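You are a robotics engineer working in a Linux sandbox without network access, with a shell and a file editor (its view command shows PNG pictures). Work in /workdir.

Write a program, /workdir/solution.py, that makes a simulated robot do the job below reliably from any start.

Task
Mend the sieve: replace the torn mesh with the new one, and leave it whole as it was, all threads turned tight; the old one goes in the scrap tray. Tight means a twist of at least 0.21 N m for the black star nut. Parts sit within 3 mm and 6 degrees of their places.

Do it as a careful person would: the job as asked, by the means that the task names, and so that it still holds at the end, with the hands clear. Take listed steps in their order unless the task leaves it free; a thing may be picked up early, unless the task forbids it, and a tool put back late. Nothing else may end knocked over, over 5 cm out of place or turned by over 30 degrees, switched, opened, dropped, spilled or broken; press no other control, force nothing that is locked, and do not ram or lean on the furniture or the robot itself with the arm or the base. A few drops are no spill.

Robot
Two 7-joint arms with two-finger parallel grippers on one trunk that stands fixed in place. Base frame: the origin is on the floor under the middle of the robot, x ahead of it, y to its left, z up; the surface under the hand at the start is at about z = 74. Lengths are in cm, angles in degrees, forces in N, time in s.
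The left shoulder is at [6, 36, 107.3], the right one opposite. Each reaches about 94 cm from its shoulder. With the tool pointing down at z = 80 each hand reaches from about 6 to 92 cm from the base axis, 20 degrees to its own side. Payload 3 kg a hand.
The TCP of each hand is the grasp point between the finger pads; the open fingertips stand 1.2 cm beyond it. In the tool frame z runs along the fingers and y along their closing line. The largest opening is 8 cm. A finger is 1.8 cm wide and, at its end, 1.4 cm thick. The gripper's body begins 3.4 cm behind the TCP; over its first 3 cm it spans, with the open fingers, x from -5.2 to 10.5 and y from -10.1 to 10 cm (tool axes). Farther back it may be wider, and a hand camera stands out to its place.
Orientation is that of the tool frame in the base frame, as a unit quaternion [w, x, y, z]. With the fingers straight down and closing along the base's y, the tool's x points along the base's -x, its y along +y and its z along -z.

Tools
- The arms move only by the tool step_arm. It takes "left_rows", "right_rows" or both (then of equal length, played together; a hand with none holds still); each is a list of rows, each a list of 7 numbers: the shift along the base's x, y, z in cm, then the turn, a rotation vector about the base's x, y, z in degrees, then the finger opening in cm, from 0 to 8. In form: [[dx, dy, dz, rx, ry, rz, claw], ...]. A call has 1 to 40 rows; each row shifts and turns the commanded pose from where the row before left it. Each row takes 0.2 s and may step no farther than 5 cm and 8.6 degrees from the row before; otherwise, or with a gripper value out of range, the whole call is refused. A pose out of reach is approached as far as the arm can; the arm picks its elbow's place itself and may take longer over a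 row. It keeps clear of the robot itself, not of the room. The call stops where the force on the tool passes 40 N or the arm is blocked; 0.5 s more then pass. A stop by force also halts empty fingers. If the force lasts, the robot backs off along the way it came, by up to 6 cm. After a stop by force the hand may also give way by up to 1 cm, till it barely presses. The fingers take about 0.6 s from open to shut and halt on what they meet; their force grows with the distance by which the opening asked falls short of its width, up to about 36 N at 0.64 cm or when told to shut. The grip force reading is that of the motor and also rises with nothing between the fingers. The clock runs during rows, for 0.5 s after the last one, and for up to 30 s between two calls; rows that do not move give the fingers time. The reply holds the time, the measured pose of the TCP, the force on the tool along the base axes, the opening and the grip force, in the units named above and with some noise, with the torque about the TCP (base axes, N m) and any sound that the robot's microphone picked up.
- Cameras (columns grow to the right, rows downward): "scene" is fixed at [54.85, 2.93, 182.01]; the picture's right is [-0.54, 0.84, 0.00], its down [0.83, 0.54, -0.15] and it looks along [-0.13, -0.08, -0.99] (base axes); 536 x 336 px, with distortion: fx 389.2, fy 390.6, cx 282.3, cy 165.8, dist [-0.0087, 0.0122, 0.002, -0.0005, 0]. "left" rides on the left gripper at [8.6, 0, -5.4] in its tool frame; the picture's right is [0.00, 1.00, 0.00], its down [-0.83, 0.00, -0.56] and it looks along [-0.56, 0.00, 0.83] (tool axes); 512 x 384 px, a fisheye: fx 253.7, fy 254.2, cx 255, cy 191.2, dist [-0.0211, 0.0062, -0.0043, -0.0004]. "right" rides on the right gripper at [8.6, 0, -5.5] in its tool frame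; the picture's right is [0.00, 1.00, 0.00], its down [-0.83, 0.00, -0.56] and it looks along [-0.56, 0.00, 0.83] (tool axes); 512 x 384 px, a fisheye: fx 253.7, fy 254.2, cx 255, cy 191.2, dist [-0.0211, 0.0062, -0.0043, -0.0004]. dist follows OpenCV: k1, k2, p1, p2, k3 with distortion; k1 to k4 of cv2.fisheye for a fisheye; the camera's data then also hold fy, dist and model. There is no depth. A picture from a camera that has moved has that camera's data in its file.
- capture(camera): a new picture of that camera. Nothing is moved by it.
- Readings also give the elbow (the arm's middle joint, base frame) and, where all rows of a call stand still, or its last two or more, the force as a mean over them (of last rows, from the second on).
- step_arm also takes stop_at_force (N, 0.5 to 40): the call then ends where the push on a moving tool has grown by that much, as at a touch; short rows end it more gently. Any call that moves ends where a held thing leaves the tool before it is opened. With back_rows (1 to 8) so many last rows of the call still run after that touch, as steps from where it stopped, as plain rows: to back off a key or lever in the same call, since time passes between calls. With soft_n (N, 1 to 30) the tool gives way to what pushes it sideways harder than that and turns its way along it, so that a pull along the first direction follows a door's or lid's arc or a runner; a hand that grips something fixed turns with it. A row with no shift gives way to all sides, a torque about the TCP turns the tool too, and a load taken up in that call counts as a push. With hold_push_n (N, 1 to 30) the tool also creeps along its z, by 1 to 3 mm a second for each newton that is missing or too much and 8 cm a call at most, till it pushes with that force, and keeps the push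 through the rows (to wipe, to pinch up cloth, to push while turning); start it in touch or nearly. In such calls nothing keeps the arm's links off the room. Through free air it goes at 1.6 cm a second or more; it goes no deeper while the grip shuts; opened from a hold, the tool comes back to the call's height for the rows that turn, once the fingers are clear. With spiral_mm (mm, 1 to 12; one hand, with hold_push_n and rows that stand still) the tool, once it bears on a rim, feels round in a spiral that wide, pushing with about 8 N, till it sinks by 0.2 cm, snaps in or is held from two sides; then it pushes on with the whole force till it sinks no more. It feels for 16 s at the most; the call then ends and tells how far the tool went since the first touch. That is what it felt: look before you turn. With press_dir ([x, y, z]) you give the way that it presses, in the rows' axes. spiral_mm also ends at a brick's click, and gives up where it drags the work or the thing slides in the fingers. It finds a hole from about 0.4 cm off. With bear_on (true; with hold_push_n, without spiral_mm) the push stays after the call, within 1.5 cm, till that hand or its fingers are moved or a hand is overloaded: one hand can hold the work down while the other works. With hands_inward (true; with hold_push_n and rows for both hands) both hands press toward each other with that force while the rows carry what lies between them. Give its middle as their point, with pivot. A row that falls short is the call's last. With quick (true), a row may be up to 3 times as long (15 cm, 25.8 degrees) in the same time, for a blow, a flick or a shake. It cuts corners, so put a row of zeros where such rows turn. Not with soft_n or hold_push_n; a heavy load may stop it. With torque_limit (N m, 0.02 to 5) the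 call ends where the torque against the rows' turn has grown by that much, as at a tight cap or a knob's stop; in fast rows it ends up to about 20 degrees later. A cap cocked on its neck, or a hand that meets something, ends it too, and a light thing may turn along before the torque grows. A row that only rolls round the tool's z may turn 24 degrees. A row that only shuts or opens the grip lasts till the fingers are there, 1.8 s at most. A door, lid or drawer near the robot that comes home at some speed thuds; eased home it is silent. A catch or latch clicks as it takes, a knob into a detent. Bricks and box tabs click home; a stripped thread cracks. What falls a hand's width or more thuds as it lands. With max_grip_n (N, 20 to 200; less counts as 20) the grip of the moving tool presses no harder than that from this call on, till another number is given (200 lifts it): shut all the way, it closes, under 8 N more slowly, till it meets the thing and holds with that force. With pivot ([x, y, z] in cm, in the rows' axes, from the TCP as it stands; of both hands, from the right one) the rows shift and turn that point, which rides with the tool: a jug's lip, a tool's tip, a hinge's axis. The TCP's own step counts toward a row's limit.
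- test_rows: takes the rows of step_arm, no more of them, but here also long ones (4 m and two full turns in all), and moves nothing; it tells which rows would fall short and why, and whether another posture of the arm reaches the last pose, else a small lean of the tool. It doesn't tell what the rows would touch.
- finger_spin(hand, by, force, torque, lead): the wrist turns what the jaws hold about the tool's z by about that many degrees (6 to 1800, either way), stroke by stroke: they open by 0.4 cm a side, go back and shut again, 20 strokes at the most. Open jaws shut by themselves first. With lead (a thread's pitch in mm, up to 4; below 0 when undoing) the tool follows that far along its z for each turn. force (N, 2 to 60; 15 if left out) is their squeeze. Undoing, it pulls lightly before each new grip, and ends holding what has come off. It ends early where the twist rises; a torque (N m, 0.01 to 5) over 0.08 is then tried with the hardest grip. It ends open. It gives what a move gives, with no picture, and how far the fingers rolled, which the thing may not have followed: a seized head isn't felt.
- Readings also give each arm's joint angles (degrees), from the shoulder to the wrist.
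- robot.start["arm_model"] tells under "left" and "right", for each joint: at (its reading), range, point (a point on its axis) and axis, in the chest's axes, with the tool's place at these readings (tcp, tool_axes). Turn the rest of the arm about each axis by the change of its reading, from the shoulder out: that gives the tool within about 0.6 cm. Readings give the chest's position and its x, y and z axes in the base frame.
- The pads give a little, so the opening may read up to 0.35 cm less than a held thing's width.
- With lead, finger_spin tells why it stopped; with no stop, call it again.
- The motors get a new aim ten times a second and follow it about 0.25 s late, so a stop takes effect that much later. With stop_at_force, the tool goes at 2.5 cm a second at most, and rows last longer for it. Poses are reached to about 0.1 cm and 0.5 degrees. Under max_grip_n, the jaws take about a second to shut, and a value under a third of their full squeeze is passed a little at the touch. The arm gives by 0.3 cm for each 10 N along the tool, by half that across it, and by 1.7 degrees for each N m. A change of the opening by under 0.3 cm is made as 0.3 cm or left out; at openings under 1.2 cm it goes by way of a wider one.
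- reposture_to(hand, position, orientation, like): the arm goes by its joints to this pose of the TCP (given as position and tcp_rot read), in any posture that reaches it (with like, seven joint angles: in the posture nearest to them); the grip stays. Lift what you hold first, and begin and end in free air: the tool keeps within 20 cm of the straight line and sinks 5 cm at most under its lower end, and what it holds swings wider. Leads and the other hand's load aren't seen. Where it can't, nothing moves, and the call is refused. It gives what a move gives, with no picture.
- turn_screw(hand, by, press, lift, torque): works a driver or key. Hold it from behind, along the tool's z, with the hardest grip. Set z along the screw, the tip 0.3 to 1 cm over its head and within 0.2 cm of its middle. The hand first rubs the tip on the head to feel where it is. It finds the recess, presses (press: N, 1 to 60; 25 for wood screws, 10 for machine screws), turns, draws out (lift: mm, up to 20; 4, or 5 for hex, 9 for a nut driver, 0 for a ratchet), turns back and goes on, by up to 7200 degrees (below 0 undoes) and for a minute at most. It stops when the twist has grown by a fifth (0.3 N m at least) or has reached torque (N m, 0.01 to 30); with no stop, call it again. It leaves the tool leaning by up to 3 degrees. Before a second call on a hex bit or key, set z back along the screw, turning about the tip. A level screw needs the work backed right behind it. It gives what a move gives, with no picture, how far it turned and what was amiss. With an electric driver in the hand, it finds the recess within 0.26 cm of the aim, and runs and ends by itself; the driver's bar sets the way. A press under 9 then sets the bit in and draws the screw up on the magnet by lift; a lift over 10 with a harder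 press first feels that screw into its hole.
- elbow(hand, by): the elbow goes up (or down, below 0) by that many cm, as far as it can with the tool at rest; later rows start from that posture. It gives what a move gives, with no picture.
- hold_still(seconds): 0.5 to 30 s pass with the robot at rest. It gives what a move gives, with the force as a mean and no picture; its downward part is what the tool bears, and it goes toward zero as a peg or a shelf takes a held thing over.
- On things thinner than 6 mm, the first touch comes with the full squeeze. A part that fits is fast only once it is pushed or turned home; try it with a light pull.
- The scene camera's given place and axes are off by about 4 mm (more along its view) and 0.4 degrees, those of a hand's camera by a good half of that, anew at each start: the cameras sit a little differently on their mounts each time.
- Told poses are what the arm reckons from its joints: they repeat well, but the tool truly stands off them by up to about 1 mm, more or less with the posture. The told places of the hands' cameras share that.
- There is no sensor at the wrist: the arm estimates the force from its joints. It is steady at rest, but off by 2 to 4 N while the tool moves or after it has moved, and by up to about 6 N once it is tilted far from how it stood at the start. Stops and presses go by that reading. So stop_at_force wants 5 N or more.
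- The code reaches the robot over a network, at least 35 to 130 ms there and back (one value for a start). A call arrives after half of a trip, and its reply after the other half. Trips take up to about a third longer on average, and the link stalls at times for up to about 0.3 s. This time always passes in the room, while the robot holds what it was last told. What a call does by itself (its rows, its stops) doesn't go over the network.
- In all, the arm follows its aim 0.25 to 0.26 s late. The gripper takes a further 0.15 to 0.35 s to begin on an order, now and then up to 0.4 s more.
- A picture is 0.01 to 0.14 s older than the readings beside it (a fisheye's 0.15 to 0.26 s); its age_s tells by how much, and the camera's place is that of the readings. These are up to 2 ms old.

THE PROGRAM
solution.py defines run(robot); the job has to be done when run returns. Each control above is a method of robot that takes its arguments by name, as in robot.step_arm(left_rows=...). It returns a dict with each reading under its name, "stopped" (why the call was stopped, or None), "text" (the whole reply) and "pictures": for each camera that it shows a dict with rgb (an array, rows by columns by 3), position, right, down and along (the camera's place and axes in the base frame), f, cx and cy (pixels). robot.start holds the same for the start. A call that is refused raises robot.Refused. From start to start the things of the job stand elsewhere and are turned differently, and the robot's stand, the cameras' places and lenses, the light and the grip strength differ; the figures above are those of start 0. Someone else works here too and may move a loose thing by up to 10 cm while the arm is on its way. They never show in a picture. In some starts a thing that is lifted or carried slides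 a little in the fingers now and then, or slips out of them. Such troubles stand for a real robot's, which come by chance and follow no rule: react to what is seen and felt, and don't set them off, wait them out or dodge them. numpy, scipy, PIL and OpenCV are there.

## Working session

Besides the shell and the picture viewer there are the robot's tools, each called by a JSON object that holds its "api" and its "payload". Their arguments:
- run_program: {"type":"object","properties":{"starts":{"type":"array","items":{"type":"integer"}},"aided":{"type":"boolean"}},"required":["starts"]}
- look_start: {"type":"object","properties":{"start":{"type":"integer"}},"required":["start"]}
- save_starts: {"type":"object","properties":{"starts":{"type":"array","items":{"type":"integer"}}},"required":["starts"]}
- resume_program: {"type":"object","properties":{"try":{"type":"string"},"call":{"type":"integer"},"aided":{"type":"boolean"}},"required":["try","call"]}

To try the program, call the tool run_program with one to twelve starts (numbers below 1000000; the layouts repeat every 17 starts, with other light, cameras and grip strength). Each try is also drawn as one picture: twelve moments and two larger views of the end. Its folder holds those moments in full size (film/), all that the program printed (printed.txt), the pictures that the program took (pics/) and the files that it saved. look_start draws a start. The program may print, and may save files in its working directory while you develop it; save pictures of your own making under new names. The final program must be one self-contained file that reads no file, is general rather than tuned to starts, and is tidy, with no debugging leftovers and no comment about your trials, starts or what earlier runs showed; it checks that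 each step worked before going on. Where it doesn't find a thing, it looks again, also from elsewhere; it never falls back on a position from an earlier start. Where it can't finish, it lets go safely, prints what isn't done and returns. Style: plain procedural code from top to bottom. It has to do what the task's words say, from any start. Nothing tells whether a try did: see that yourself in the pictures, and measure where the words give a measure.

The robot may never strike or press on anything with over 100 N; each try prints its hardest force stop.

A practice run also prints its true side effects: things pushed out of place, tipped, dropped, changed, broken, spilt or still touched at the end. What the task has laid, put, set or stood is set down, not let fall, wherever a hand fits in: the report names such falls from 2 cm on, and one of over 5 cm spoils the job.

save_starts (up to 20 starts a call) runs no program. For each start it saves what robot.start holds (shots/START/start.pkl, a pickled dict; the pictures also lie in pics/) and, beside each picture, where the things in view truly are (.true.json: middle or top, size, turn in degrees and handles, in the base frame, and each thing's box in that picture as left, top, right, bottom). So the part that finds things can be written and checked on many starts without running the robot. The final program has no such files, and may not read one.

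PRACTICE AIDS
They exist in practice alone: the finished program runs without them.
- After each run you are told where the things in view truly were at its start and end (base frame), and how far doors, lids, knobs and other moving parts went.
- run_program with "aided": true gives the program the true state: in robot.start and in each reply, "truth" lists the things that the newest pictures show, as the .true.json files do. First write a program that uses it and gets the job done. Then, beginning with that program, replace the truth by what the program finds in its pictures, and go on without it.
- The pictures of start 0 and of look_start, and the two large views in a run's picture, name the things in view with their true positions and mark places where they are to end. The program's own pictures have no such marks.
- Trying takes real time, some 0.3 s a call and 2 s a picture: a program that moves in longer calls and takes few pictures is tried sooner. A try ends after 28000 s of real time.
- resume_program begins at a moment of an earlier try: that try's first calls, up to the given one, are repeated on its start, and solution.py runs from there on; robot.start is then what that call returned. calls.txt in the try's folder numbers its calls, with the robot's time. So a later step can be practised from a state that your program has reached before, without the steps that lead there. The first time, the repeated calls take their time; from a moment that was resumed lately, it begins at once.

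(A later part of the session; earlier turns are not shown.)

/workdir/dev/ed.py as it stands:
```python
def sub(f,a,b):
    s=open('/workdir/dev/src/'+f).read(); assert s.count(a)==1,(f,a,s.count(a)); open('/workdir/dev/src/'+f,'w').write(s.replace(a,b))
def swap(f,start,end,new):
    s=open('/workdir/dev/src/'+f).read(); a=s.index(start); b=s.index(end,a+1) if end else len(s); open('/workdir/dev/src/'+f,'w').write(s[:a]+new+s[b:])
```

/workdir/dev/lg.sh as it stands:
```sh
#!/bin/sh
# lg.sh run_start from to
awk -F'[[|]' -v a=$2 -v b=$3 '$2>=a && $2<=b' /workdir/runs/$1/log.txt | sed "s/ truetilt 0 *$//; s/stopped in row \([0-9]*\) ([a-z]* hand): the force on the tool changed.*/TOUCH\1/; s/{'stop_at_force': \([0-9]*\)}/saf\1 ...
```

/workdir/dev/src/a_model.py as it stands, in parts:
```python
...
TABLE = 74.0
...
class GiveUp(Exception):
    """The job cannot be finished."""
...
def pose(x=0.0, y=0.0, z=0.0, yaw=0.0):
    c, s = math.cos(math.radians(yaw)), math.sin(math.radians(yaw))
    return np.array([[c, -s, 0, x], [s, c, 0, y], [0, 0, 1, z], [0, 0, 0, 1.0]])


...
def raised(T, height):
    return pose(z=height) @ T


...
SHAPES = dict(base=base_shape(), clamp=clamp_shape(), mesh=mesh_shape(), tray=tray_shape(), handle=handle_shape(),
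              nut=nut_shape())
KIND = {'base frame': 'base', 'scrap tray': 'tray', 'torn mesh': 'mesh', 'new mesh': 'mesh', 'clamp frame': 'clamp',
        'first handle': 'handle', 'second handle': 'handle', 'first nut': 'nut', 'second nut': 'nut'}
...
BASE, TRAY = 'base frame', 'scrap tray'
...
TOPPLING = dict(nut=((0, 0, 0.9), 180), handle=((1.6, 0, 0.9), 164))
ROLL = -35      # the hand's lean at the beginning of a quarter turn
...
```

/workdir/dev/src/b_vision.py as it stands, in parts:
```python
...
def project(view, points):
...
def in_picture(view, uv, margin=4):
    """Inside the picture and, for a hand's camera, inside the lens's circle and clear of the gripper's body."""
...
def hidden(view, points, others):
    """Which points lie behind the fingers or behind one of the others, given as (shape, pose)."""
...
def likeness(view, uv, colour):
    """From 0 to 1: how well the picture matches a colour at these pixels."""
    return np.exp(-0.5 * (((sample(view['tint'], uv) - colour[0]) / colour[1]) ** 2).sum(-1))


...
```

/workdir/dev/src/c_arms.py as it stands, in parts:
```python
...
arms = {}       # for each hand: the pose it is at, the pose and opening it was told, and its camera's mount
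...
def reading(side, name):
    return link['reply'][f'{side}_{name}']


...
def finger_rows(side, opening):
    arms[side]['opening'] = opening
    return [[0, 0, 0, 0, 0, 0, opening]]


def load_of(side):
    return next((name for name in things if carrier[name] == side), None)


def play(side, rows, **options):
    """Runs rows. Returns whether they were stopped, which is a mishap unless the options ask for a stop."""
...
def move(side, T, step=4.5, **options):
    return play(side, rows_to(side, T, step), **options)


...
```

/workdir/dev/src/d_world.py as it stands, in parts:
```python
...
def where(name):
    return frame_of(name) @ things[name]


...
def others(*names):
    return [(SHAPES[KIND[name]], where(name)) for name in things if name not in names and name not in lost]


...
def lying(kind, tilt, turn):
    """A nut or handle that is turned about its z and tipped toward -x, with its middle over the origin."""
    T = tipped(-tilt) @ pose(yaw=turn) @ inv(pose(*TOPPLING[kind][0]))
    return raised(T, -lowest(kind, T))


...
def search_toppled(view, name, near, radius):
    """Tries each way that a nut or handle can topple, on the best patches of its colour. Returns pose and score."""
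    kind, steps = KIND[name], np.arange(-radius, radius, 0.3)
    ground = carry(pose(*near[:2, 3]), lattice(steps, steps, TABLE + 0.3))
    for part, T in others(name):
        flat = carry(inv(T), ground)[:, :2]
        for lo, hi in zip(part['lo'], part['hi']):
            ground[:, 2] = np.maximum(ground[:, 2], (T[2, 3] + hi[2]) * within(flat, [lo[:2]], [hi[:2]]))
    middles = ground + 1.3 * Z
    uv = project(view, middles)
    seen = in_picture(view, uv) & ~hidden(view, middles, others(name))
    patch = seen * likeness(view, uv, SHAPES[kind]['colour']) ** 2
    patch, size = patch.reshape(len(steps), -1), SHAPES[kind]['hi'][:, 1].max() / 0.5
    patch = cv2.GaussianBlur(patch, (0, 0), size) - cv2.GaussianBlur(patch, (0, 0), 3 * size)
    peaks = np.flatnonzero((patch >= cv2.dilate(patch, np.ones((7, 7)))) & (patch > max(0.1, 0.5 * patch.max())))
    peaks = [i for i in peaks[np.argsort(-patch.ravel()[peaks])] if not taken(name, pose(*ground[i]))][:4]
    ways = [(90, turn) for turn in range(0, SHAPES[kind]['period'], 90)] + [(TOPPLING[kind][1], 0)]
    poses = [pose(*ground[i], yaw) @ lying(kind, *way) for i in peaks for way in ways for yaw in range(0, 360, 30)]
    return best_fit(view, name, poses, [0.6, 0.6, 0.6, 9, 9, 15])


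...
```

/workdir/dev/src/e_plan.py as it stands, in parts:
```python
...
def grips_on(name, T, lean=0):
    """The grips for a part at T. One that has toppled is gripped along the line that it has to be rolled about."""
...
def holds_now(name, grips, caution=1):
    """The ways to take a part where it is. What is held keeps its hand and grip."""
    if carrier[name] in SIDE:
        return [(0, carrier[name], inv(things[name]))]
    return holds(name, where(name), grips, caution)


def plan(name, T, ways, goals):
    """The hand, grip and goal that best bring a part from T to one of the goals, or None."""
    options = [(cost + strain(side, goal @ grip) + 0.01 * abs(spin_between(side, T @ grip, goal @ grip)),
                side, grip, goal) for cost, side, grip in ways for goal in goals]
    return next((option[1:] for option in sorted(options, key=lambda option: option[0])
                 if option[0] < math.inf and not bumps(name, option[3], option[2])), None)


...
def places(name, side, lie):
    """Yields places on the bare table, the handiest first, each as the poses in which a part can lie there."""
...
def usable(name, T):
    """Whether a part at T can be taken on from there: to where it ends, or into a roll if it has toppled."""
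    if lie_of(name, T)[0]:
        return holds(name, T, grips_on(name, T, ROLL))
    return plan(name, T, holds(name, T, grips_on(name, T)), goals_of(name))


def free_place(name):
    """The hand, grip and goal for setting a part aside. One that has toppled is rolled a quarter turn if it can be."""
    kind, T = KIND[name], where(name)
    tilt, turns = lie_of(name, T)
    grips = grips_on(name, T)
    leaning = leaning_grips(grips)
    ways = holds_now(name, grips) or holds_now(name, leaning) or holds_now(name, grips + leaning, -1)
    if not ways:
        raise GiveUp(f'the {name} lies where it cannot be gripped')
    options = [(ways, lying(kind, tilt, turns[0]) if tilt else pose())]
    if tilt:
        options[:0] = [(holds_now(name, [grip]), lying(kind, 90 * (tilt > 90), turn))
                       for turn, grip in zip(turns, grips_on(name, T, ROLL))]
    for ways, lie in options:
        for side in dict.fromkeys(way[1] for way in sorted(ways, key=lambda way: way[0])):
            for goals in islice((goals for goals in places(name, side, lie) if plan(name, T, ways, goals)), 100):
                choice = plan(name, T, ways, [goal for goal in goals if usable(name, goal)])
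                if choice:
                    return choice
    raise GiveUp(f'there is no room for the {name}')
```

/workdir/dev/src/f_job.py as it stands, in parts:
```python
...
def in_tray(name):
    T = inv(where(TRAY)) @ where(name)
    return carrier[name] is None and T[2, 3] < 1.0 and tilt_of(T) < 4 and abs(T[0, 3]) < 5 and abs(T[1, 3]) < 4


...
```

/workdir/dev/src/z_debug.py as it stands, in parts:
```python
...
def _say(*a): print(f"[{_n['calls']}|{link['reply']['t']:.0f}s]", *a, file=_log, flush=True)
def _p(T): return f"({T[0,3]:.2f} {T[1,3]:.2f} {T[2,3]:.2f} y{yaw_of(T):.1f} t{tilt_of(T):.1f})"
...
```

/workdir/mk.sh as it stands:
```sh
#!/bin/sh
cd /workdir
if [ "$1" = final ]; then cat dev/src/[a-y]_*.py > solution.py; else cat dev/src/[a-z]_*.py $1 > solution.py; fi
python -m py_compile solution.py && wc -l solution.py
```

```bash
cd /workdir; cat > /tmp/e.py <<'E'
exec(open('dev/ed.py').read())
sub('d_world.py','''    uv = project(view, middles)
    seen = in_picture(view, uv) & ~hidden(view, middles, others(name))
    patch = seen * likeness(view, uv, SHAPES[kind]['colour']) ** 2
    patch, size = patch.reshape(len(steps), -1), SHAPES[kind]['hi'][:, 1].max() / 0.5
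''','''    uv = project(view, middles).reshape(len(steps), -1, 2)
    seen = in_picture(view, uv) & ~hidden(view, middles, others(name)).reshape(len(steps), -1)
    patch, size = seen * likeness(view, uv, SHAPES[kind]['colour']) ** 2, SHAPES[kind]['hi'][:, 1].max() / 0.5
''')
swap('e_plan.py','    options = [(ways, lying(kind, tilt, turns[0])',None,'''    rolls = [(holds_now(name, [grip]), lying(kind, 90 * (tilt > 90), turn))
             for turn, grip in zip(turns, grips_on(name, T, ROLL))]
    options = [(*roll, picky) for picky in (True, False) for roll in rolls]
    for ways, lie, picky in options + [(ways, lying(kind, tilt, turns[0]) if tilt else pose(), True)]:
        for side in dict.fromkeys(way[1] for way in sorted(ways, key=lambda way: way[0])):
            for goals in islice((goals for goals in places(name, side, lie) if plan(name, T, ways, goals)), 100):
                choice = plan(name, T, ways, [goal for goal in goals if not picky or usable(name, goal)])
                if choice:
                    return choice
    raise GiveUp(f'there is no room for the {name}')


''')
E
python /tmp/e.py; ./mk.sh; time python dev/t15.py
```

```text
1621 solution.py
019_start16 {'n:R': 1, 'n:!the first1': 1, 'n:!the first2': 1, 'n:LL': 5, 'n:!the first0': 1, 'h:lL': 3, 'h:lLL': 4, 'h:L': 2, 'h:LL': 1, 'n:L': 1} 1
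019_start3 {'n:lR': 3, 'n:lL': 1, 'n:RlR': 1, 'n:LL': 2, 'n:lRlR': 3, 'h:R': 2, 'h:rR': 2, 'h:!there is 2': 1, 'h:!the first3': 1, 'h:lL': 2, 'h:lLL': 1, 'h:lR': 1} 17
019_start9 {'n:lR': 4, 'n:!the first2': 1, 'n:lL': 4, 'h:lLL': 4, 'h:!the first1': 1, 'h:!the first2': 1, 'h:L': 3, 'h:lL': 1, 'n:lRR': 1} 3
020_start1 {'n:lL': 4, 'n:lLL': 4, 'n:!the first0': 1, 'h:lL': 4, 'h:!the first1': 1, 'h:!the first2': 1, 'h:!the first3': 1, 'h:lLL': 2, 'h:L': 1, 'n:LL': 1} 3
020_start11 {'n:lR': 3, 'n:!the first2': 1, 'n:LL': 1, 'h:lL': 4, 'h:!the first2': 1, 'h:L': 2, 'h:lLL': 3, 'n:lL': 5} 3
020_start2 {'n:lL': 9, 'n:lLlL': 1, 'h:lR': 7, 'h:L': 1, 'h:lRL': 1, 'h:lRlR': 1} 10
020_start5 {'n:!the first0': 2, 'n:lLL': 2, 'n:lL': 4, 'n:LL': 2, 'h:lL': 2, 'h:lLL': 5, 'h:!the first2': 1, 'h:LL': 2} 3
020_start6 {'n:lRR': 2, 'n:rRR': 1, 'n:lR': 1, 'n:!the first3': 1, 'h:lL': 5, 'h:!the first2': 1, 'h:!the first3': 1, 'h:lLL': 1, 'h:LL': 2, 'n:lLlL': 2, 'n:lL': 2, 'n:!the secon3': 1} 6
020_start8 {'n:lRrR': 1, 'n:!the first1': 1, 'n:lL': 2, 'n:!the first3': 1, 'n:lR': 1, 'h:lRR': 4, 'h:lR': 3, 'h:!the first2': 1, 'h:L': 1, 'h:RR': 1, 'n:R': 1, 'n:LlL': 2, 'n:rL': 1} 9
real	0m56.223s
user	0m56.354s
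sys	0m0.060s
```

```bash
cd /workdir; cat > dev/x5.py <<'E'
_rise = rise; _dropped = set(); _rng = []
def rise(side, more=0.0):
    name = load_of(side)
    if name and KIND[name] in TOPPLING and not more:
        key = (name, where(name)[2, 3] > TABLE + 5)
        if not _rng: _rng.append(np.random.default_rng(int(1000 * abs(where(BASE)[0, 3])) % 9973))
        if (name, 'torn mesh' in things and in_tray('torn mesh')) not in _dropped:
            _dropped.add((name, in_tray('torn mesh')))
            if _rng[0].random() < 0.45:
                h = _rng[0].uniform(5, 9); _say('DROP', name, round(h, 1), _p(where(name)))
                move(side, raised(arms[side]['aim'], h), 1.5)
                play(side, finger_rows(side, reading(side, 'gripper_width') + 0.9) * 3)
                play(side, finger_rows(side, 0.0))
    return _rise(side, more)
E
./mk.sh dev/x5.py; cat dev/sum.py
```

```text
1635 solution.py
import re,sys,glob,collections,numpy as np
for d in sorted(glob.glob(f'/workdir/runs/{sys.argv[1]}*')):
    sc=collections.defaultdict(list); step=''; out=[]
    for l in open(d+'/log.txt'):
        l=l.replace('np.float64','').rstrip()
        if 'STEP' in l: step=l.split('STEP ')[1]
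        m=re.match(r'\[(\d+)\|\d+s\]\s+(see|load) (.*?) \[(.*?)\] \(.*?\)(?: err \[(.*?)\] y(\S+))?',l)
        if m:
            s=max(float(x.strip('() ')) for x in m[4].split(',')); e=np.array(m[5].split(),float) if m[5] else np.zeros(3)
            sc[(m[2]+' '+m[3].replace('first ','').replace('second ',''))].append((s,np.hypot(*e[:2]) if 'look_round' not in step else 0,int(m[1])))
        if '!!' in l or 'END' in l or 'Error' in l or ('stopped' in l and 'as was asked' not in l) or 'sound' in l or 'heard' in l: out.append('   '+step[:22]+' '+re.sub(r'aim \(.*?\) ','',l)[:170])
    print(d.split('/')[-1],'; '.join(f"{k} {min(v)[0]:.2f}@{min(v)[2]}"+(f" e{max(x[1] for x in v):.2f}@{max(v,key=lambda x:x[1])[2]}" if max(x[1] for x in v)>0.2 else '') for k,v in sc.items()))
    if len(sys.argv)<3: print('\n'.join(out[:14]))
```

{"api": "run_program", "payload": {"starts": [10,13,6,0,4,7,12,15], "aided": true}}

```text
start 10: the program ran to its end; ended at 433 s after 253 calls; force stops 0; side effects: none; picture: runs/025_start10/film.png
truly, at the start (base frame, cm): sieve base frame middle [47.6, 14.4, 78.6], turned -85.0 degrees; new mesh middle [54.4, 41.6, 76.4], turned 115.0 degrees; sieve clamp frame middle [47.6, 14.4, 78.9], turned -85.0 degrees; green sieve handle middle [46.6, 26.1, 81.3], turned 95.0 degrees; green sieve handle middle [48.6, 2.8, 81.3], turned -85.0 degrees; black star nut middle [46.8, 24.5, 82.1], turned -85.0 degrees; black star nut middle [48.4, 4.4, 82.1], turned -85.0 degrees; torn mesh middle [47.6, 14.4, 77.5], turned -85.0 degrees; scrap tray top [48.3, -15.6, 74.4], turned -113.0 degrees; scrap tray middle [48.3, -15.6, 75.7], turned -113.0 degrees; mesh board middle [52.4, 50.5, 75.1], turned -83.0 degrees
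truly, at the end (base frame, cm): sieve base frame middle [47.5, 14.2, 78.6], turned -83.0 degrees; new mesh middle [54.4, 41.6, 76.4], turned 115.0 degrees; sieve clamp frame middle [47.5, 14.2, 78.9], turned -83.0 degrees; green sieve handle middle [80.7, 44.3, 75.4], turned 8.0 degrees; green sieve handle middle [52.0, 0.1, 74.9], turned 7.0 degrees; black star nut middle [74.9, 33.1, 74.8], turned -168.0 degrees; black star nut middle [67.9, 31.1, 74.8], turned -149.0 degrees; torn mesh middle [47.5, 14.2, 77.5], turned -83.0 degrees; scrap tray top [48.3, -15.6, 74.4], turned -113.0 degrees
[201] Trying again: the first handle slipped out of the fingers
[237] Trying again: the second handle slipped out of the fingers
[250] Stopped, as the second handle lies where it cannot be gripped. Not done: take the second handle off; take the clamp frame off; put the torn mesh in the scrap tray; put the new mesh on; put the clamp frame on; put the first handle on; put the second handle on; put the first nut on; tighten the first nut; put the second nut on; tighten the second nut

start 13: the program ran to its end; ended at 223 s after 126 calls; force stops 0; side effects: none; picture: runs/025_start13/film.png
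truly, at the start (base frame, cm): sieve base frame middle [68.4, 10.5, 78.6], turned -133.0 degrees; new mesh middle [68.6, 38.3, 76.4], turned -3.0 degrees; sieve clamp frame middle [68.4, 10.5, 78.9], turned -133.0 degrees; green sieve handle middle [76.3, 19.1, 81.3], turned 47.0 degrees; green sieve handle middle [60.4, 1.9, 81.3], turned -133.0 degrees; black star nut middle [75.2, 17.9, 82.1], turned -133.0 degrees; black star nut middle [61.5, 3.1, 82.1], turned -133.0 degrees; torn mesh middle [68.4, 10.5, 77.5], turned -133.0 degrees; scrap tray top [62.6, -19.6, 74.4], turned -98.0 degrees; scrap tray middle [62.6, -19.6, 75.7], turned -98.0 degrees; mesh board middle [70.9, 45.6, 75.1], turned -110.0 degrees
truly, at the end (base frame, cm): sieve base frame middle [86.1, 22.2, 78.6], turned 15.0 degrees; new mesh middle [67.9, 40.7, 76.4], turned -1.0 degrees; sieve clamp frame middle [86.1, 22.2, 78.9], turned 15.0 degrees; green sieve handle middle [74.7, 19.3, 81.3], turned -167.0 degrees; green sieve handle middle [97.5, 25.2, 81.3], turned 15.0 degrees; black star nut middle [76.4, 19.7, 82.8], turned -38.0 degrees; black star nut middle [95.9, 24.8, 82.1], turned 15.0 degrees; torn mesh middle [86.2, 22.2, 77.5], turned 14.0 degrees; scrap tray top [62.6, -19.6, 74.4], turned -98.0 degrees
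[75] Trying again: the first nut slipped out of the fingers
[90] Trying again: stopped in row 11 (left hand): the held thing left the tool; the commanded pose is now the measured one
[94] Trying again: the base frame is not where it was
[118] Trying again: the right hand fell short
[119] Trying again: the right hand fell short
[120] Trying again: the right hand fell short
[121] Trying again: the right hand fell short
[122] Trying again: the right hand fell short
[123] Trying again: the right hand fell short
[124] Trying again: the right hand fell short
[124] Stopped, as a step failed again and again. Not done: undo the first nut; put the first nut aside; undo the second nut; put the second nut aside; take the first handle off; take the second handle off; take the clamp frame off; put the torn mesh in the scrap tray; put the new mesh on; put the clamp frame on; put the first handle on; put the second handle on; put the first nut on; tighten the first nut; put the second nut on; tighten the second nut

start 6: the program ran to its end; ended at 1003 s after 716 calls; force stops 0; side effects: none; picture: runs/025_start6/film.png
truly, at the start (base frame, cm): sieve base frame middle [56.4, 16.5, 78.6], turned -61.0 degrees; new mesh middle [54.3, 53.3, 76.4], turned -97.0 degrees; sieve clamp frame middle [56.4, 16.5, 78.9], turned -61.0 degrees; green sieve handle middle [50.9, 26.7, 81.3], turned 119.0 degrees; green sieve handle middle [62.0, 6.2, 81.3], turned -61.0 degrees; black star nut middle [51.6, 25.3, 82.1], turned -61.0 degrees; black star nut middle [61.3, 7.6, 82.1], turned -61.0 degrees; torn mesh middle [56.4, 16.5, 77.5], turned -61.0 degrees; scrap tray top [51.8, -12.0, 74.4], turned -89.0 degrees; scrap tray middle [51.8, -12.0, 75.7],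 turned -89.0 degrees; mesh board middle [55.4, 51.9, 75.1], turned -93.0 degrees
truly, at the end (base frame, cm): sieve base frame middle [56.2, 16.4, 78.6], turned -71.0 degrees; new mesh middle [56.3, 16.5, 77.5], turned -71.0 degrees; sieve clamp frame middle [56.3, 16.4, 78.9], turned -71.0 degrees; green sieve handle middle [52.4, 27.5, 81.3], turned 108.0 degrees; green sieve handle middle [60.1, 5.4, 81.3], turned -72.0 degrees; black star nut middle [52.9, 26.0, 82.1], turned 165.0 degrees; black star nut middle [59.6, 6.9, 82.1], turned 155.0 degrees; torn mesh middle [51.7, -12.0, 75.9], turned -89.0 degrees; scrap tray top [51.8, -12.0, 74.4], turned -89.0 degrees
[189] Trying again: the first handle slipped out of the fingers
[367] Trying again: the first nut slipped out of the fingers
[713] The sieve is mended.

start 0: the program ran to its end; ended at 962 s after 689 calls; force stops 0; side effects: none; picture: runs/025_start0/film.png
truly, at the start (base frame, cm): sieve base frame middle [64.5, 6.7, 78.6], turned -91.0 degrees; new mesh middle [51.5, 35.4, 76.4], turned -163.0 degrees; sieve clamp frame middle [64.5, 6.7, 78.9], turned -91.0 degrees; green sieve handle middle [64.8, 18.4, 81.3], turned 89.0 degrees; green sieve handle middle [64.3, -5.0, 81.3], turned -91.0 degrees; black star nut middle [64.8, 16.8, 82.1], turned -91.0 degrees; black star nut middle [64.3, -3.4, 82.1], turned -91.0 degrees; torn mesh middle [64.5, 6.7, 77.5], turned -91.0 degrees; scrap tray top [48.0, -24.1, 74.4], turned -89.0 degrees; scrap tray middle [48.0, -24.1, 75.7], turned -89.0 degrees; mesh board middle [54.9, 46.5, 75.1], turned -74.0 degrees
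truly, at the end (base frame, cm): sieve base frame middle [65.5, 6.5, 78.6], turned -105.0 degrees; new mesh middle [65.6, 6.5, 77.5], turned 75.0 degrees; sieve clamp frame middle [65.5, 6.6, 78.9], turned -105.0 degrees; green sieve handle middle [68.6, 17.9, 81.3], turned 74.0 degrees; green sieve handle middle [62.4, -4.8, 81.3], turned -105.0 degrees; black star nut middle [68.2, 16.3, 82.1], turned 152.0 degrees; black star nut middle [62.8, -3.2, 82.1], turned 157.0 degrees; torn mesh middle [48.0, -24.3, 75.9], turned -89.0 degrees; scrap tray top [48.0, -24.1, 74.4], turned -89.0 degrees
[260] Trying again: the new mesh slipped out of the fingers
[326] Trying again: the first handle slipped out of the fingers
[530] Trying again: the second nut slipped out of the fingers
[686] The sieve is mended.

start 4: the program ran to its end; ended at 1057 s after 750 calls; force stops 0; side effects: none; picture: runs/025_start4/film.png
truly, at the start (base frame, cm): sieve base frame middle [54.4, 5.7, 78.6], turned -90.0 degrees; new mesh middle [50.0, 33.4, 76.4], turned -132.0 degrees; sieve clamp frame middle [54.4, 5.7, 78.9], turned -90.0 degrees; green sieve handle middle [54.4, 17.4, 81.3], turned 90.0 degrees; green sieve handle middle [54.3, -6.0, 81.3], turned -90.0 degrees; black star nut middle [54.4, 15.8, 82.1], turned -90.0 degrees; black star nut middle [54.3, -4.4, 82.1], turned -90.0 degrees; torn mesh middle [54.4, 5.7, 77.5], turned -90.0 degrees; scrap tray top [48.0, -21.5, 74.4], turned -85.0 degrees; mesh board middle [55.2, 40.3, 75.1], turned -86.0 degrees; scrap tray middle [48.0, -21.5, 75.7], turned -85.0 degrees
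truly, at the end (base frame, cm): sieve base frame middle [54.5, 5.5, 78.6], turned -98.0 degrees; new mesh middle [54.5, 5.5, 77.5], turned -97.0 degrees; sieve clamp frame middle [54.4, 5.4, 78.9], turned -97.0 degrees; green sieve handle middle [56.0, 17.1, 81.3], turned 81.0 degrees; green sieve handle middle [53.0, -6.2, 81.3], turned -98.0 degrees; black star nut middle [55.9, 15.5, 82.1], turned 163.0 degrees; black star nut middle [53.1, -4.5, 82.1], turned -154.0 degrees; torn mesh middle [48.0, -22.3, 75.9], turned -85.0 degrees; scrap tray top [48.0, -21.5, 74.4], turned -85.0 degrees
[199] Trying again: the first handle slipped out of the fingers
[234] Trying again: the second handle slipped out of the fingers
[347] Trying again: the first handle is not where it was
[384] Trying again: the second handle slipped out of the fingers
[422] Trying again: the first nut slipped out of the fingers
[747] The sieve is mended.

start 7: the program ran to its end; ended at 633 s after 337 calls; force stops 0; side effects: none; picture: runs/025_start7/film.png
truly, at the start (base frame, cm): sieve base frame middle [59.8, 17.8, 78.6], turned -44.0 degrees; new mesh middle [63.7, 51.8, 76.4], turned 94.0 degrees; sieve clamp frame middle [59.8, 17.8, 78.9], turned -44.0 degrees; green sieve handle middle [51.3, 25.9, 81.3], turned 136.0 degrees; green sieve handle middle [68.3, 9.8, 81.3], turned -44.0 degrees; black star nut middle [52.5, 24.8, 82.1], turned -44.0 degrees; black star nut middle [67.1, 10.9, 82.1], turned -44.0 degrees; torn mesh middle [59.8, 17.8, 77.5], turned -44.0 degrees; scrap tray top [63.5, -16.0, 74.4], turned -103.0 degrees; scrap tray middle [63.5, -16.0, 75.7], turned -103.0 degrees; mesh board middle [59.2, 48.4, 75.1], turned -89.0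 degrees
truly, at the end (base frame, cm): sieve base frame middle [68.8, 26.6, 78.6], turned 10.0 degrees; new mesh middle [63.6, 52.9, 76.4], turned 97.0 degrees; sieve clamp frame middle [68.8, 26.6, 78.9], turned 10.0 degrees; green sieve handle middle [57.2, 24.7, 81.4], turned -172.0 degrees; green sieve handle middle [80.4, 28.6, 81.3], turned 10.0 degrees; black star nut middle [46.9, 6.1, 74.8], turned -66.0 degrees; black star nut middle [78.7, 28.3, 82.8], turned -55.0 degrees; torn mesh middle [68.9, 26.7, 77.5], turned 9.0 degrees; scrap tray top [63.5, -16.0, 74.4], turned -103.0 degrees
[75] Trying again: the first nut slipped out of the fingers
[90] Trying again: stopped in row 8 (left hand): the held thing left the tool; the commanded pose is now the measured one
[94] Trying again: the base frame is not where it was
[109] Trying again: stopped in row 12 (left hand): the held thing left the tool; the commanded pose is now the measured one
[113] Trying again: the base frame is not where it was
[128] Trying again: stopped in row 10 (left hand): the held thing left the tool; the commanded pose is now the measured one
[132] Trying again: the base frame is not where it was
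[257] Trying again: the second nut slipped out of the fingers
[300] Trying again: the second nut is not where it was
[304] Trying again: stopped in row 3 (right hand): the arm was blocked; the commanded pose is now the measured one
[335] Stopped, as the second nut cannot be found. Not done: put the second nut aside; take the first handle off; take the second handle off; take the clamp frame off; put the torn mesh in the scrap tray; put the new mesh on; put the clamp frame on; put the first handle on; put the second handle on; put the first nut on; tighten the first nut; put the second nut on; tighten the second nut

start 12: the program ran to its end; ended at 936 s after 686 calls; force stops 0; side effects: none; picture: runs/025_start12/film.png
truly, at the start (base frame, cm): sieve base frame middle [54.9, 13.3, 78.6], turned -75.0 degrees; new mesh middle [55.6, 44.1, 76.4], turned -67.0 degrees; sieve clamp frame middle [54.9, 13.3, 78.9], turned -75.0 degrees; green sieve handle middle [52.0, 24.6, 81.3], turned 105.0 degrees; green sieve handle middle [57.9, 1.9, 81.3], turned -75.0 degrees; black star nut middle [52.4, 23.0, 82.1], turned -75.0 degrees; black star nut middle [57.5, 3.5, 82.1], turned -75.0 degrees; torn mesh middle [54.9, 13.3, 77.5], turned -75.0 degrees; scrap tray top [60.9, -20.0, 74.4], turned -86.0 degrees; scrap tray middle [60.9, -20.0, 75.7], turned -86.0 degrees
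truly, at the end (base frame, cm): sieve base frame middle [54.3, 13.6, 78.6], turned -89.0 degrees; new mesh middle [54.3, 13.6, 77.5], turned -89.0 degrees; sieve clamp frame middle [54.3, 13.7, 78.9], turned -89.0 degrees; green sieve handle middle [54.1, 25.4, 81.3], turned 91.0 degrees; green sieve handle middle [54.6, 1.9, 81.3], turned -89.0 degrees; black star nut middle [54.2, 23.7, 82.1], turned 176.0 degrees; black star nut middle [54.5, 3.5, 82.1], turned 175.0 degrees; torn mesh middle [60.8, -20.6, 75.9], turned -85.0 degrees; scrap tray top [60.9, -20.0, 74.4], turned -86.0 degrees
[341] Trying again: the first nut slipped out of the fingers
[499] Trying again: the second nut slipped out of the fingers
[683] The sieve is mended.

start 15: the program ran to its end; ended at 806 s after 453 calls; force stops 0; side effects: none; picture: runs/025_start15/film.png
truly, at the start (base frame, cm): sieve base frame middle [61.7, 15.3, 78.6], turned -64.0 degrees; new mesh middle [72.6, 46.5, 76.4], turned 61.0 degrees; sieve clamp frame middle [61.7, 15.3, 78.9], turned -64.0 degrees; green sieve handle middle [56.6, 25.8, 81.3], turned 116.0 degrees; green sieve handle middle [66.8, 4.8, 81.3], turned -64.0 degrees; black star nut middle [57.3, 24.4, 82.1], turned -64.0 degrees; black star nut middle [66.1, 6.2, 82.1], turned -64.0 degrees; torn mesh middle [61.7, 15.3, 77.5], turned -64.0 degrees; scrap tray top [63.7, -13.5, 74.4], turned -94.0 degrees; scrap tray middle [63.7, -13.5, 75.7], turned -94.0 degrees
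truly, at the end (base frame, cm): sieve base frame middle [85.1, 33.2, 78.6], turned -139.0 degrees; new mesh middle [71.3, 47.3, 76.4], turned 60.0 degrees; sieve clamp frame middle [85.1, 33.2, 78.9], turned -140.0 degrees; green sieve handle middle [94.0, 40.9, 81.3], turned 41.0 degrees; green sieve handle middle [76.2, 25.5, 81.3], turned -138.0 degrees; black star nut middle [48.0, 4.0, 74.8], turned 126.0 degrees; black star nut middle [77.4, 26.6, 82.8], turned 155.0 degrees; torn mesh middle [85.1, 33.3, 77.5], turned -140.0 degrees; scrap tray top [63.7, -13.5, 74.4], turned -94.0 degrees
[102] Trying again: the first nut slipped out of the fingers
[119] Trying again: the base frame is not where it was
[254] Trying again: the second nut slipped out of the fingers
[274] Trying again: the base frame is not where it was
[297] Trying again: the base frame is not where it was
[319] Trying again: the base frame is not where it was
[341] Trying again: the base frame is not where it was
[363] Trying again: the base frame is not where it was
[385] Trying again: the base frame is not where it was
[407] Trying again: the base frame is not where it was
[429] Trying again: the base frame is not where it was
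[451] Trying again: the base frame is not where it was
[451] Stopped, as a step failed again and again. Not done: undo the second nut; put the second nut aside; take the first handle off; take the second handle off; take the clamp frame off; put the torn mesh in the scrap tray; put the new mesh on; put the clamp frame on; put the first handle on; put the second handle on; put the first nut on; tighten the first nut; put the second nut on; tighten the second nut
```

```bash
cd /workdir; dev/lg.sh 025_start13 68 96 200; echo; dev/lg.sh 025_start7 72 96 200
```

```text
[68|133s] see base [0.85] (68.31 10.29 74.00 y47.3 t0.0) err [ 0.01 -0.01 -0. ] y0.3
[68|133s] see first nut [0.69] (75.14 17.66 82.04 y-7.3 t0.1) err [-0.06 -0.04 0.04] y-1.3
[69|135s] step l n4 [75.19 17.69 83.61] aim (75.18 17.76 83.53 y-94.9 t0.0) F[-0.3 -0.6 0.9] w3.98 j3 -24.9 saf7 
[70|136s] step l n1 [75.19 17.69 83.62] aim (75.18 17.76 83.53 y-94.9 t0.0) F[-0.2 -0.8 0.9] w2.91 j3 -24.9 
[71|137s] step l n3 [75.22 17.68 84.3] aim (75.18 17.76 84.23 y-94.9 t0.0) F[-0.2 -0.7 -1.0] w2.91 j3 -25.1 
[72|137s] see base [0.82] (68.30 10.33 73.99 y47.2 t0.1) err [-0. 0.04 -0.01] y0.2
[72|137s] DROP first nut 7.2 (75.11 17.70 82.70 y-7.2 t0.2)
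[73|140s] step l n5 [75.17 17.65 91.58] aim (75.18 17.76 91.44 y-94.9 t0.0) F[-0.6 0.7 0.0] w2.91 j3 -27.7 
[74|142s] step l n3 [75.17 17.66 91.6] aim (75.18 17.75 91.48 y-94.9 t0.0) F[-0.7 0.8 0.2] w3.81 j3 -27.7 
[75|143s] step l n1 [75.17 17.66 91.6] aim (75.18 17.75 91.50 y-94.9 t0.0) F[-0.6 0.7 0.2] w0.0 j3 -27.7 
[75|143s] !! Trying again: the first nut slipped out of the fingers
[76|144s] step l n1 [75.17 17.66 91.59] aim (75.17 17.66 91.60 y-94.6 t0.0) F[-0.5 0.8 0.2] w0.8 j3 -27.7 
[77|145s] step l n1 [75.35 20.19 92.94] aim (75.33 20.12 93.00 y-94.7 t0.0) F[-1.4 -0.6 -1.6] w0.8 j3 -28.1 
[78|146s] step l n1 [75.35 20.19 92.94] aim (75.33 20.12 93.00 y-94.7 t0.0) F[-1.3 -0.7 -1.6] w0.8 j3 -28.2 
[79|146s] search left first nut [0.71 0.0 0.37 0.0 0.48 0.38 0.0 0.0 0.0 0.0] 0.71 (75.19 17.80 82.08 y-3.6 t0.4)
[79|146s] search left first nut [0.57 0.49 0.61 0.33 0.6 0.46 0.5 0.59 0.37 0.0 0.43 0.44 0.56 0.38 0.36 0.53 0.28 0.35 0.43 0.5 0.42 0.48 0.5 0.34] 0.61 (75.43 17.83 82.24 y1.4 t12.9)
[79|146s] toppled left first nut [0.51 0.49 0.48 0.47 0.45 0.44] 0.45 (75.17 17.56 83.83 y145.2 t178.0)
[80|153s] step l n8 [73.17 19.35 87.99] aim (73.18 19.29 88.00 y-36.5 t0.0) F[0.7 0.4 0.6] w0.8 j3 -36.3 
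[81|154s] step l n1 [73.18 19.36 88.03] aim (73.18 19.29 88.00 y-36.5 t0.0) F[0.5 0.3 0.4] w0.8 j3 -36.3 
[82|154s] see first nut [0.77] (75.15 17.77 82.06 y-4.2 t0.8) err [-0.04 -0.03 0.06] y0.8
[83|159s] step l n17 [75.28 17.8 90.54] aim (75.15 17.77 90.61 y-169.8 t0.0) F[0.7 -1.1 1.3] w4.0 j3 -13.2 
[84|159s] step l n1 [75.26 17.79 90.52] aim (75.15 17.77 90.61 y-169.8 t0.0) F[0.6 -0.9 1.5] w4.0 j3 -13.3 
[85|159s] see base [0.75] (68.32 10.33 73.98 y47.2 t0.0) err [ 0.02 0.03 -0.02] y0.2
[85|159s] see first nut [0.73] (75.16 17.75 82.06 y-7.2 t0.7) err [-0.03 -0.05 0.06] y-2.2
[86|161s] step l n2 [75.17 17.87 85.34] aim (75.16 17.75 85.41 y-169.8 t0.0) F[-0.8 2.7 1.2] w4.0 j3 -13.6 
[87|161s] see base [0.8] (68.28 10.31 74.01 y47.2 t0.0) err [-0.02 0.01 0.01] y0.2
[87|161s] see first nut [0.67] (75.12 17.73 82.08 y-7.0 t0.6) err [-0.07 -0.07 0.08] y-2.0
[88|163s] step l n4 [75.19 17.64 83.65] aim (75.16 17.62 83.74 y-169.8 t0.0) F[-0.9 2.1 1.9] w4.0 j3 -13.0 saf7 
[89|164s] step l n1 [75.19 17.66 83.63] aim (75.16 17.62 83.74 y-169.8 t0.0) F[-0.7 2.6 1.0] w2.79 j3 -13.1 
[90|168s] step l n11 [75.18 17.49 83.89] aim (75.17 17.65 83.82 y80.2 t0.0) F[0.1 -0.4 0.3] w0.0 j3 -51.4 stopped in row 11 (left hand): the held thing left the tool; the commanded pose is now the mea
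[90|168s] !! Trying again: stopped in row 11 (left hand): the held thing left the tool; the commanded pose is now the measured one
[91|169s] step l n1 [75.19 17.49 83.91] aim (75.18 17.49 83.89 y80.7 t0.2) F[1.2 0.9 1.0] w0.8 j3 -51.4 
[92|170s] step l n2 [75.15 17.55 87.94] aim (75.18 17.49 88.00 y80.7 t0.2) F[0.5 -0.1 -1.5] w0.8 j3 -53.1 
[93|175s] step l n16 [75.15 17.46 85.38] aim (75.18 17.49 85.36 y-175.0 t0.0) F[-0.1 0.3 0.5] w4.0 j3 -11.4 
[94|175s] see base [0.08] (68.28 10.31 74.01 y47.2 t0.0) err [-17.82 -11.89 0.01] y32.2 truetilt 0 FAILED
[94|175s] !! Trying again: the base is not where it was
[95|176s] step l n1 [75.16 17.53 87.89] aim (75.17 17.59 88.00 y-174.9 t0.1) F[-0.4 -0.9 0.5] w4.0 j3 -11.5 
[96|178s] step l n3 [70.8 10.18 92.97] aim (70.78 10.21 93.00 y177.6 t0.0) F[0.4 -0.5 -0.4] w4.0 j3 -11.1 

[72|134s] see base [0.77] (59.86 17.81 73.99 y136.5 t0.3) err [ 0.08 -0.08 -0.01] y-0.5
[72|134s] DROP first nut 5.0 (52.58 24.74 82.68 y74.2 t0.0)
[73|136s] step l n4 [52.52 24.78 89.26] aim (52.49 24.73 89.29 y-58.6 t0.0) F[1.2 1.3 0.4] w2.9 j3 -12.1 
[74|138s] step l n3 [52.56 24.78 89.28] aim (52.49 24.73 89.29 y-58.6 t0.0) F[0.2 1.0 0.0] w3.81 j3 -12.1 
[75|139s] step l n1 [52.56 24.78 89.28] aim (52.49 24.73 89.29 y-58.6 t0.0) F[0.3 0.9 0.0] w0.0 j3 -12.1 
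[75|139s] !! Trying again: the first nut slipped out of the fingers
[76|140s] step l n1 [52.56 24.78 89.28] aim (52.56 24.78 89.28 y-58.3 t0.3) F[0.2 0.9 0.0] w0.8 j3 -12.1 
[77|141s] step l n1 [51.2 26.85 92.93] aim (51.25 26.89 93.00 y-58.3 t0.0) F[2.6 1.3 -1.4] w0.8 j3 -13.3 
[78|142s] step l n1 [51.24 26.84 92.94] aim (51.25 26.89 93.00 y-58.3 t0.0) F[0.9 -0.7 -1.2] w0.8 j3 -13.2 
[79|142s] search left first nut [0.78 0.45 0.28 0.0 0.42 0.14 0.19 0.11 0.21 0.11] 0.78 (52.55 24.75 82.00 y76.5 t0.5)
[79|142s] toppled left first nut [0.62 0.62 0.62 0.53 0.52 0.52] 0.53 (52.45 24.80 84.35 y-75.9 t173.1)
[80|148s] step l n7 [50.12 24.78 88.0] aim (50.05 24.78 88.00 y-0.5 t0.0) F[1.4 0.8 1.8] w0.8 j3 -11.7 
[81|149s] step l n1 [50.11 24.78 88.01] aim (50.05 24.78 88.00 y-0.5 t0.0) F[1.4 0.7 1.9] w0.8 j3 -11.7 
[82|149s] see first nut [0.79] (52.67 24.87 81.97 y76.4 t1.0) err [ 0.16 -0.03 -0.03] y0.4
[83|155s] step l n24 [52.71 24.71 90.45] aim (52.67 24.87 90.52 y161.6 t0.0) F[0.4 1.0 -0.4] w3.99 j3 0.9 
[84|155s] step l n1 [52.76 24.83 90.43] aim (52.67 24.87 90.52 y161.6 t0.0) F[0.6 1.6 -1.1] w3.99 j3 0.8 
[85|155s] see base [0.85] (59.79 17.89 74.00 y136.5 t0.0) err [-0.01 -0.01 0. ] y-0.5
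[85|155s] see first nut [0.78] (52.45 24.88 82.03 y74.3 t1.3) err [-0.06 -0.03 0.03] y-1.7
[86|157s] step l n2 [52.47 24.8 85.32] aim (52.45 24.88 85.38 y161.5 t0.0) F[1.1 0.1 1.1] w3.99 j3 -3.5 
[87|157s] see base [0.76] (59.75 17.91 74.03 y136.4 t0.0) err [-0.05 0.01 0.03] y-0.6
[87|157s] see first nut [0.61] (52.44 24.90 82.10 y75.5 t1.3) err [-0.08 -0.01 0.1 ] y-0.5
[88|159s] step l n4 [52.44 24.94 83.7] aim (52.46 25.00 83.76 y161.6 t0.0) F[-0.2 -1.5 2.5] w3.99 j3 -3.2 saf7 
[89|160s] step l n1 [52.44 24.94 83.7] aim (52.46 25.00 83.76 y161.6 t0.0) F[0.2 -1.0 2.2] w2.9 j3 -3.1 
[90|162s] step l n12 [52.54 24.96 83.73] aim (52.60 24.99 83.86 y81.6 t0.0) F[-1.4 0.4 0.7] w0.0 j3 -33.0 stopped in row 8 (left hand): the held thing left the tool; the commanded pose is now the meas
[90|162s] !! Trying again: stopped in row 8 (left hand): the held thing left the tool; the commanded pose is now the measured one
[91|164s] step l n1 [52.54 24.96 83.74] aim (52.54 24.96 83.73 y-16.4 t0.3) F[1.7 0.5 -0.9] w0.8 j3 -33.0 
[92|165s] step l n2 [52.51 24.96 87.94] aim (52.54 24.96 88.00 y-16.4 t0.3) F[0.3 1.4 -0.2] w0.8 j3 -38.1 
[93|169s] step l n13 [52.54 24.92 85.35] aim (52.54 24.96 85.38 y161.7 t0.0) F[0.3 -0.7 0.5] w3.99 j3 -6.5 
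[94|169s] see base [0.07] (59.75 17.91 74.03 y136.4 t0.0) err [-4.75 -6.19 0.03] y-48.6 truetilt 0 FAILED
[94|169s] !! Trying again: the base is not where it was
[95|170s] step l n1 [52.52 24.93 88.0] aim (52.51 24.89 88.00 y161.7 t0.1) F[0.4 0.1 -0.3] w3.99 j3 -6.7 
[96|171s] step l n3 [62.19 17.41 93.04] aim (62.18 17.32 93.00 y166.4 t0.0) F[-0.2 0.4 0.1] w3.99 j3 -8.0 
```

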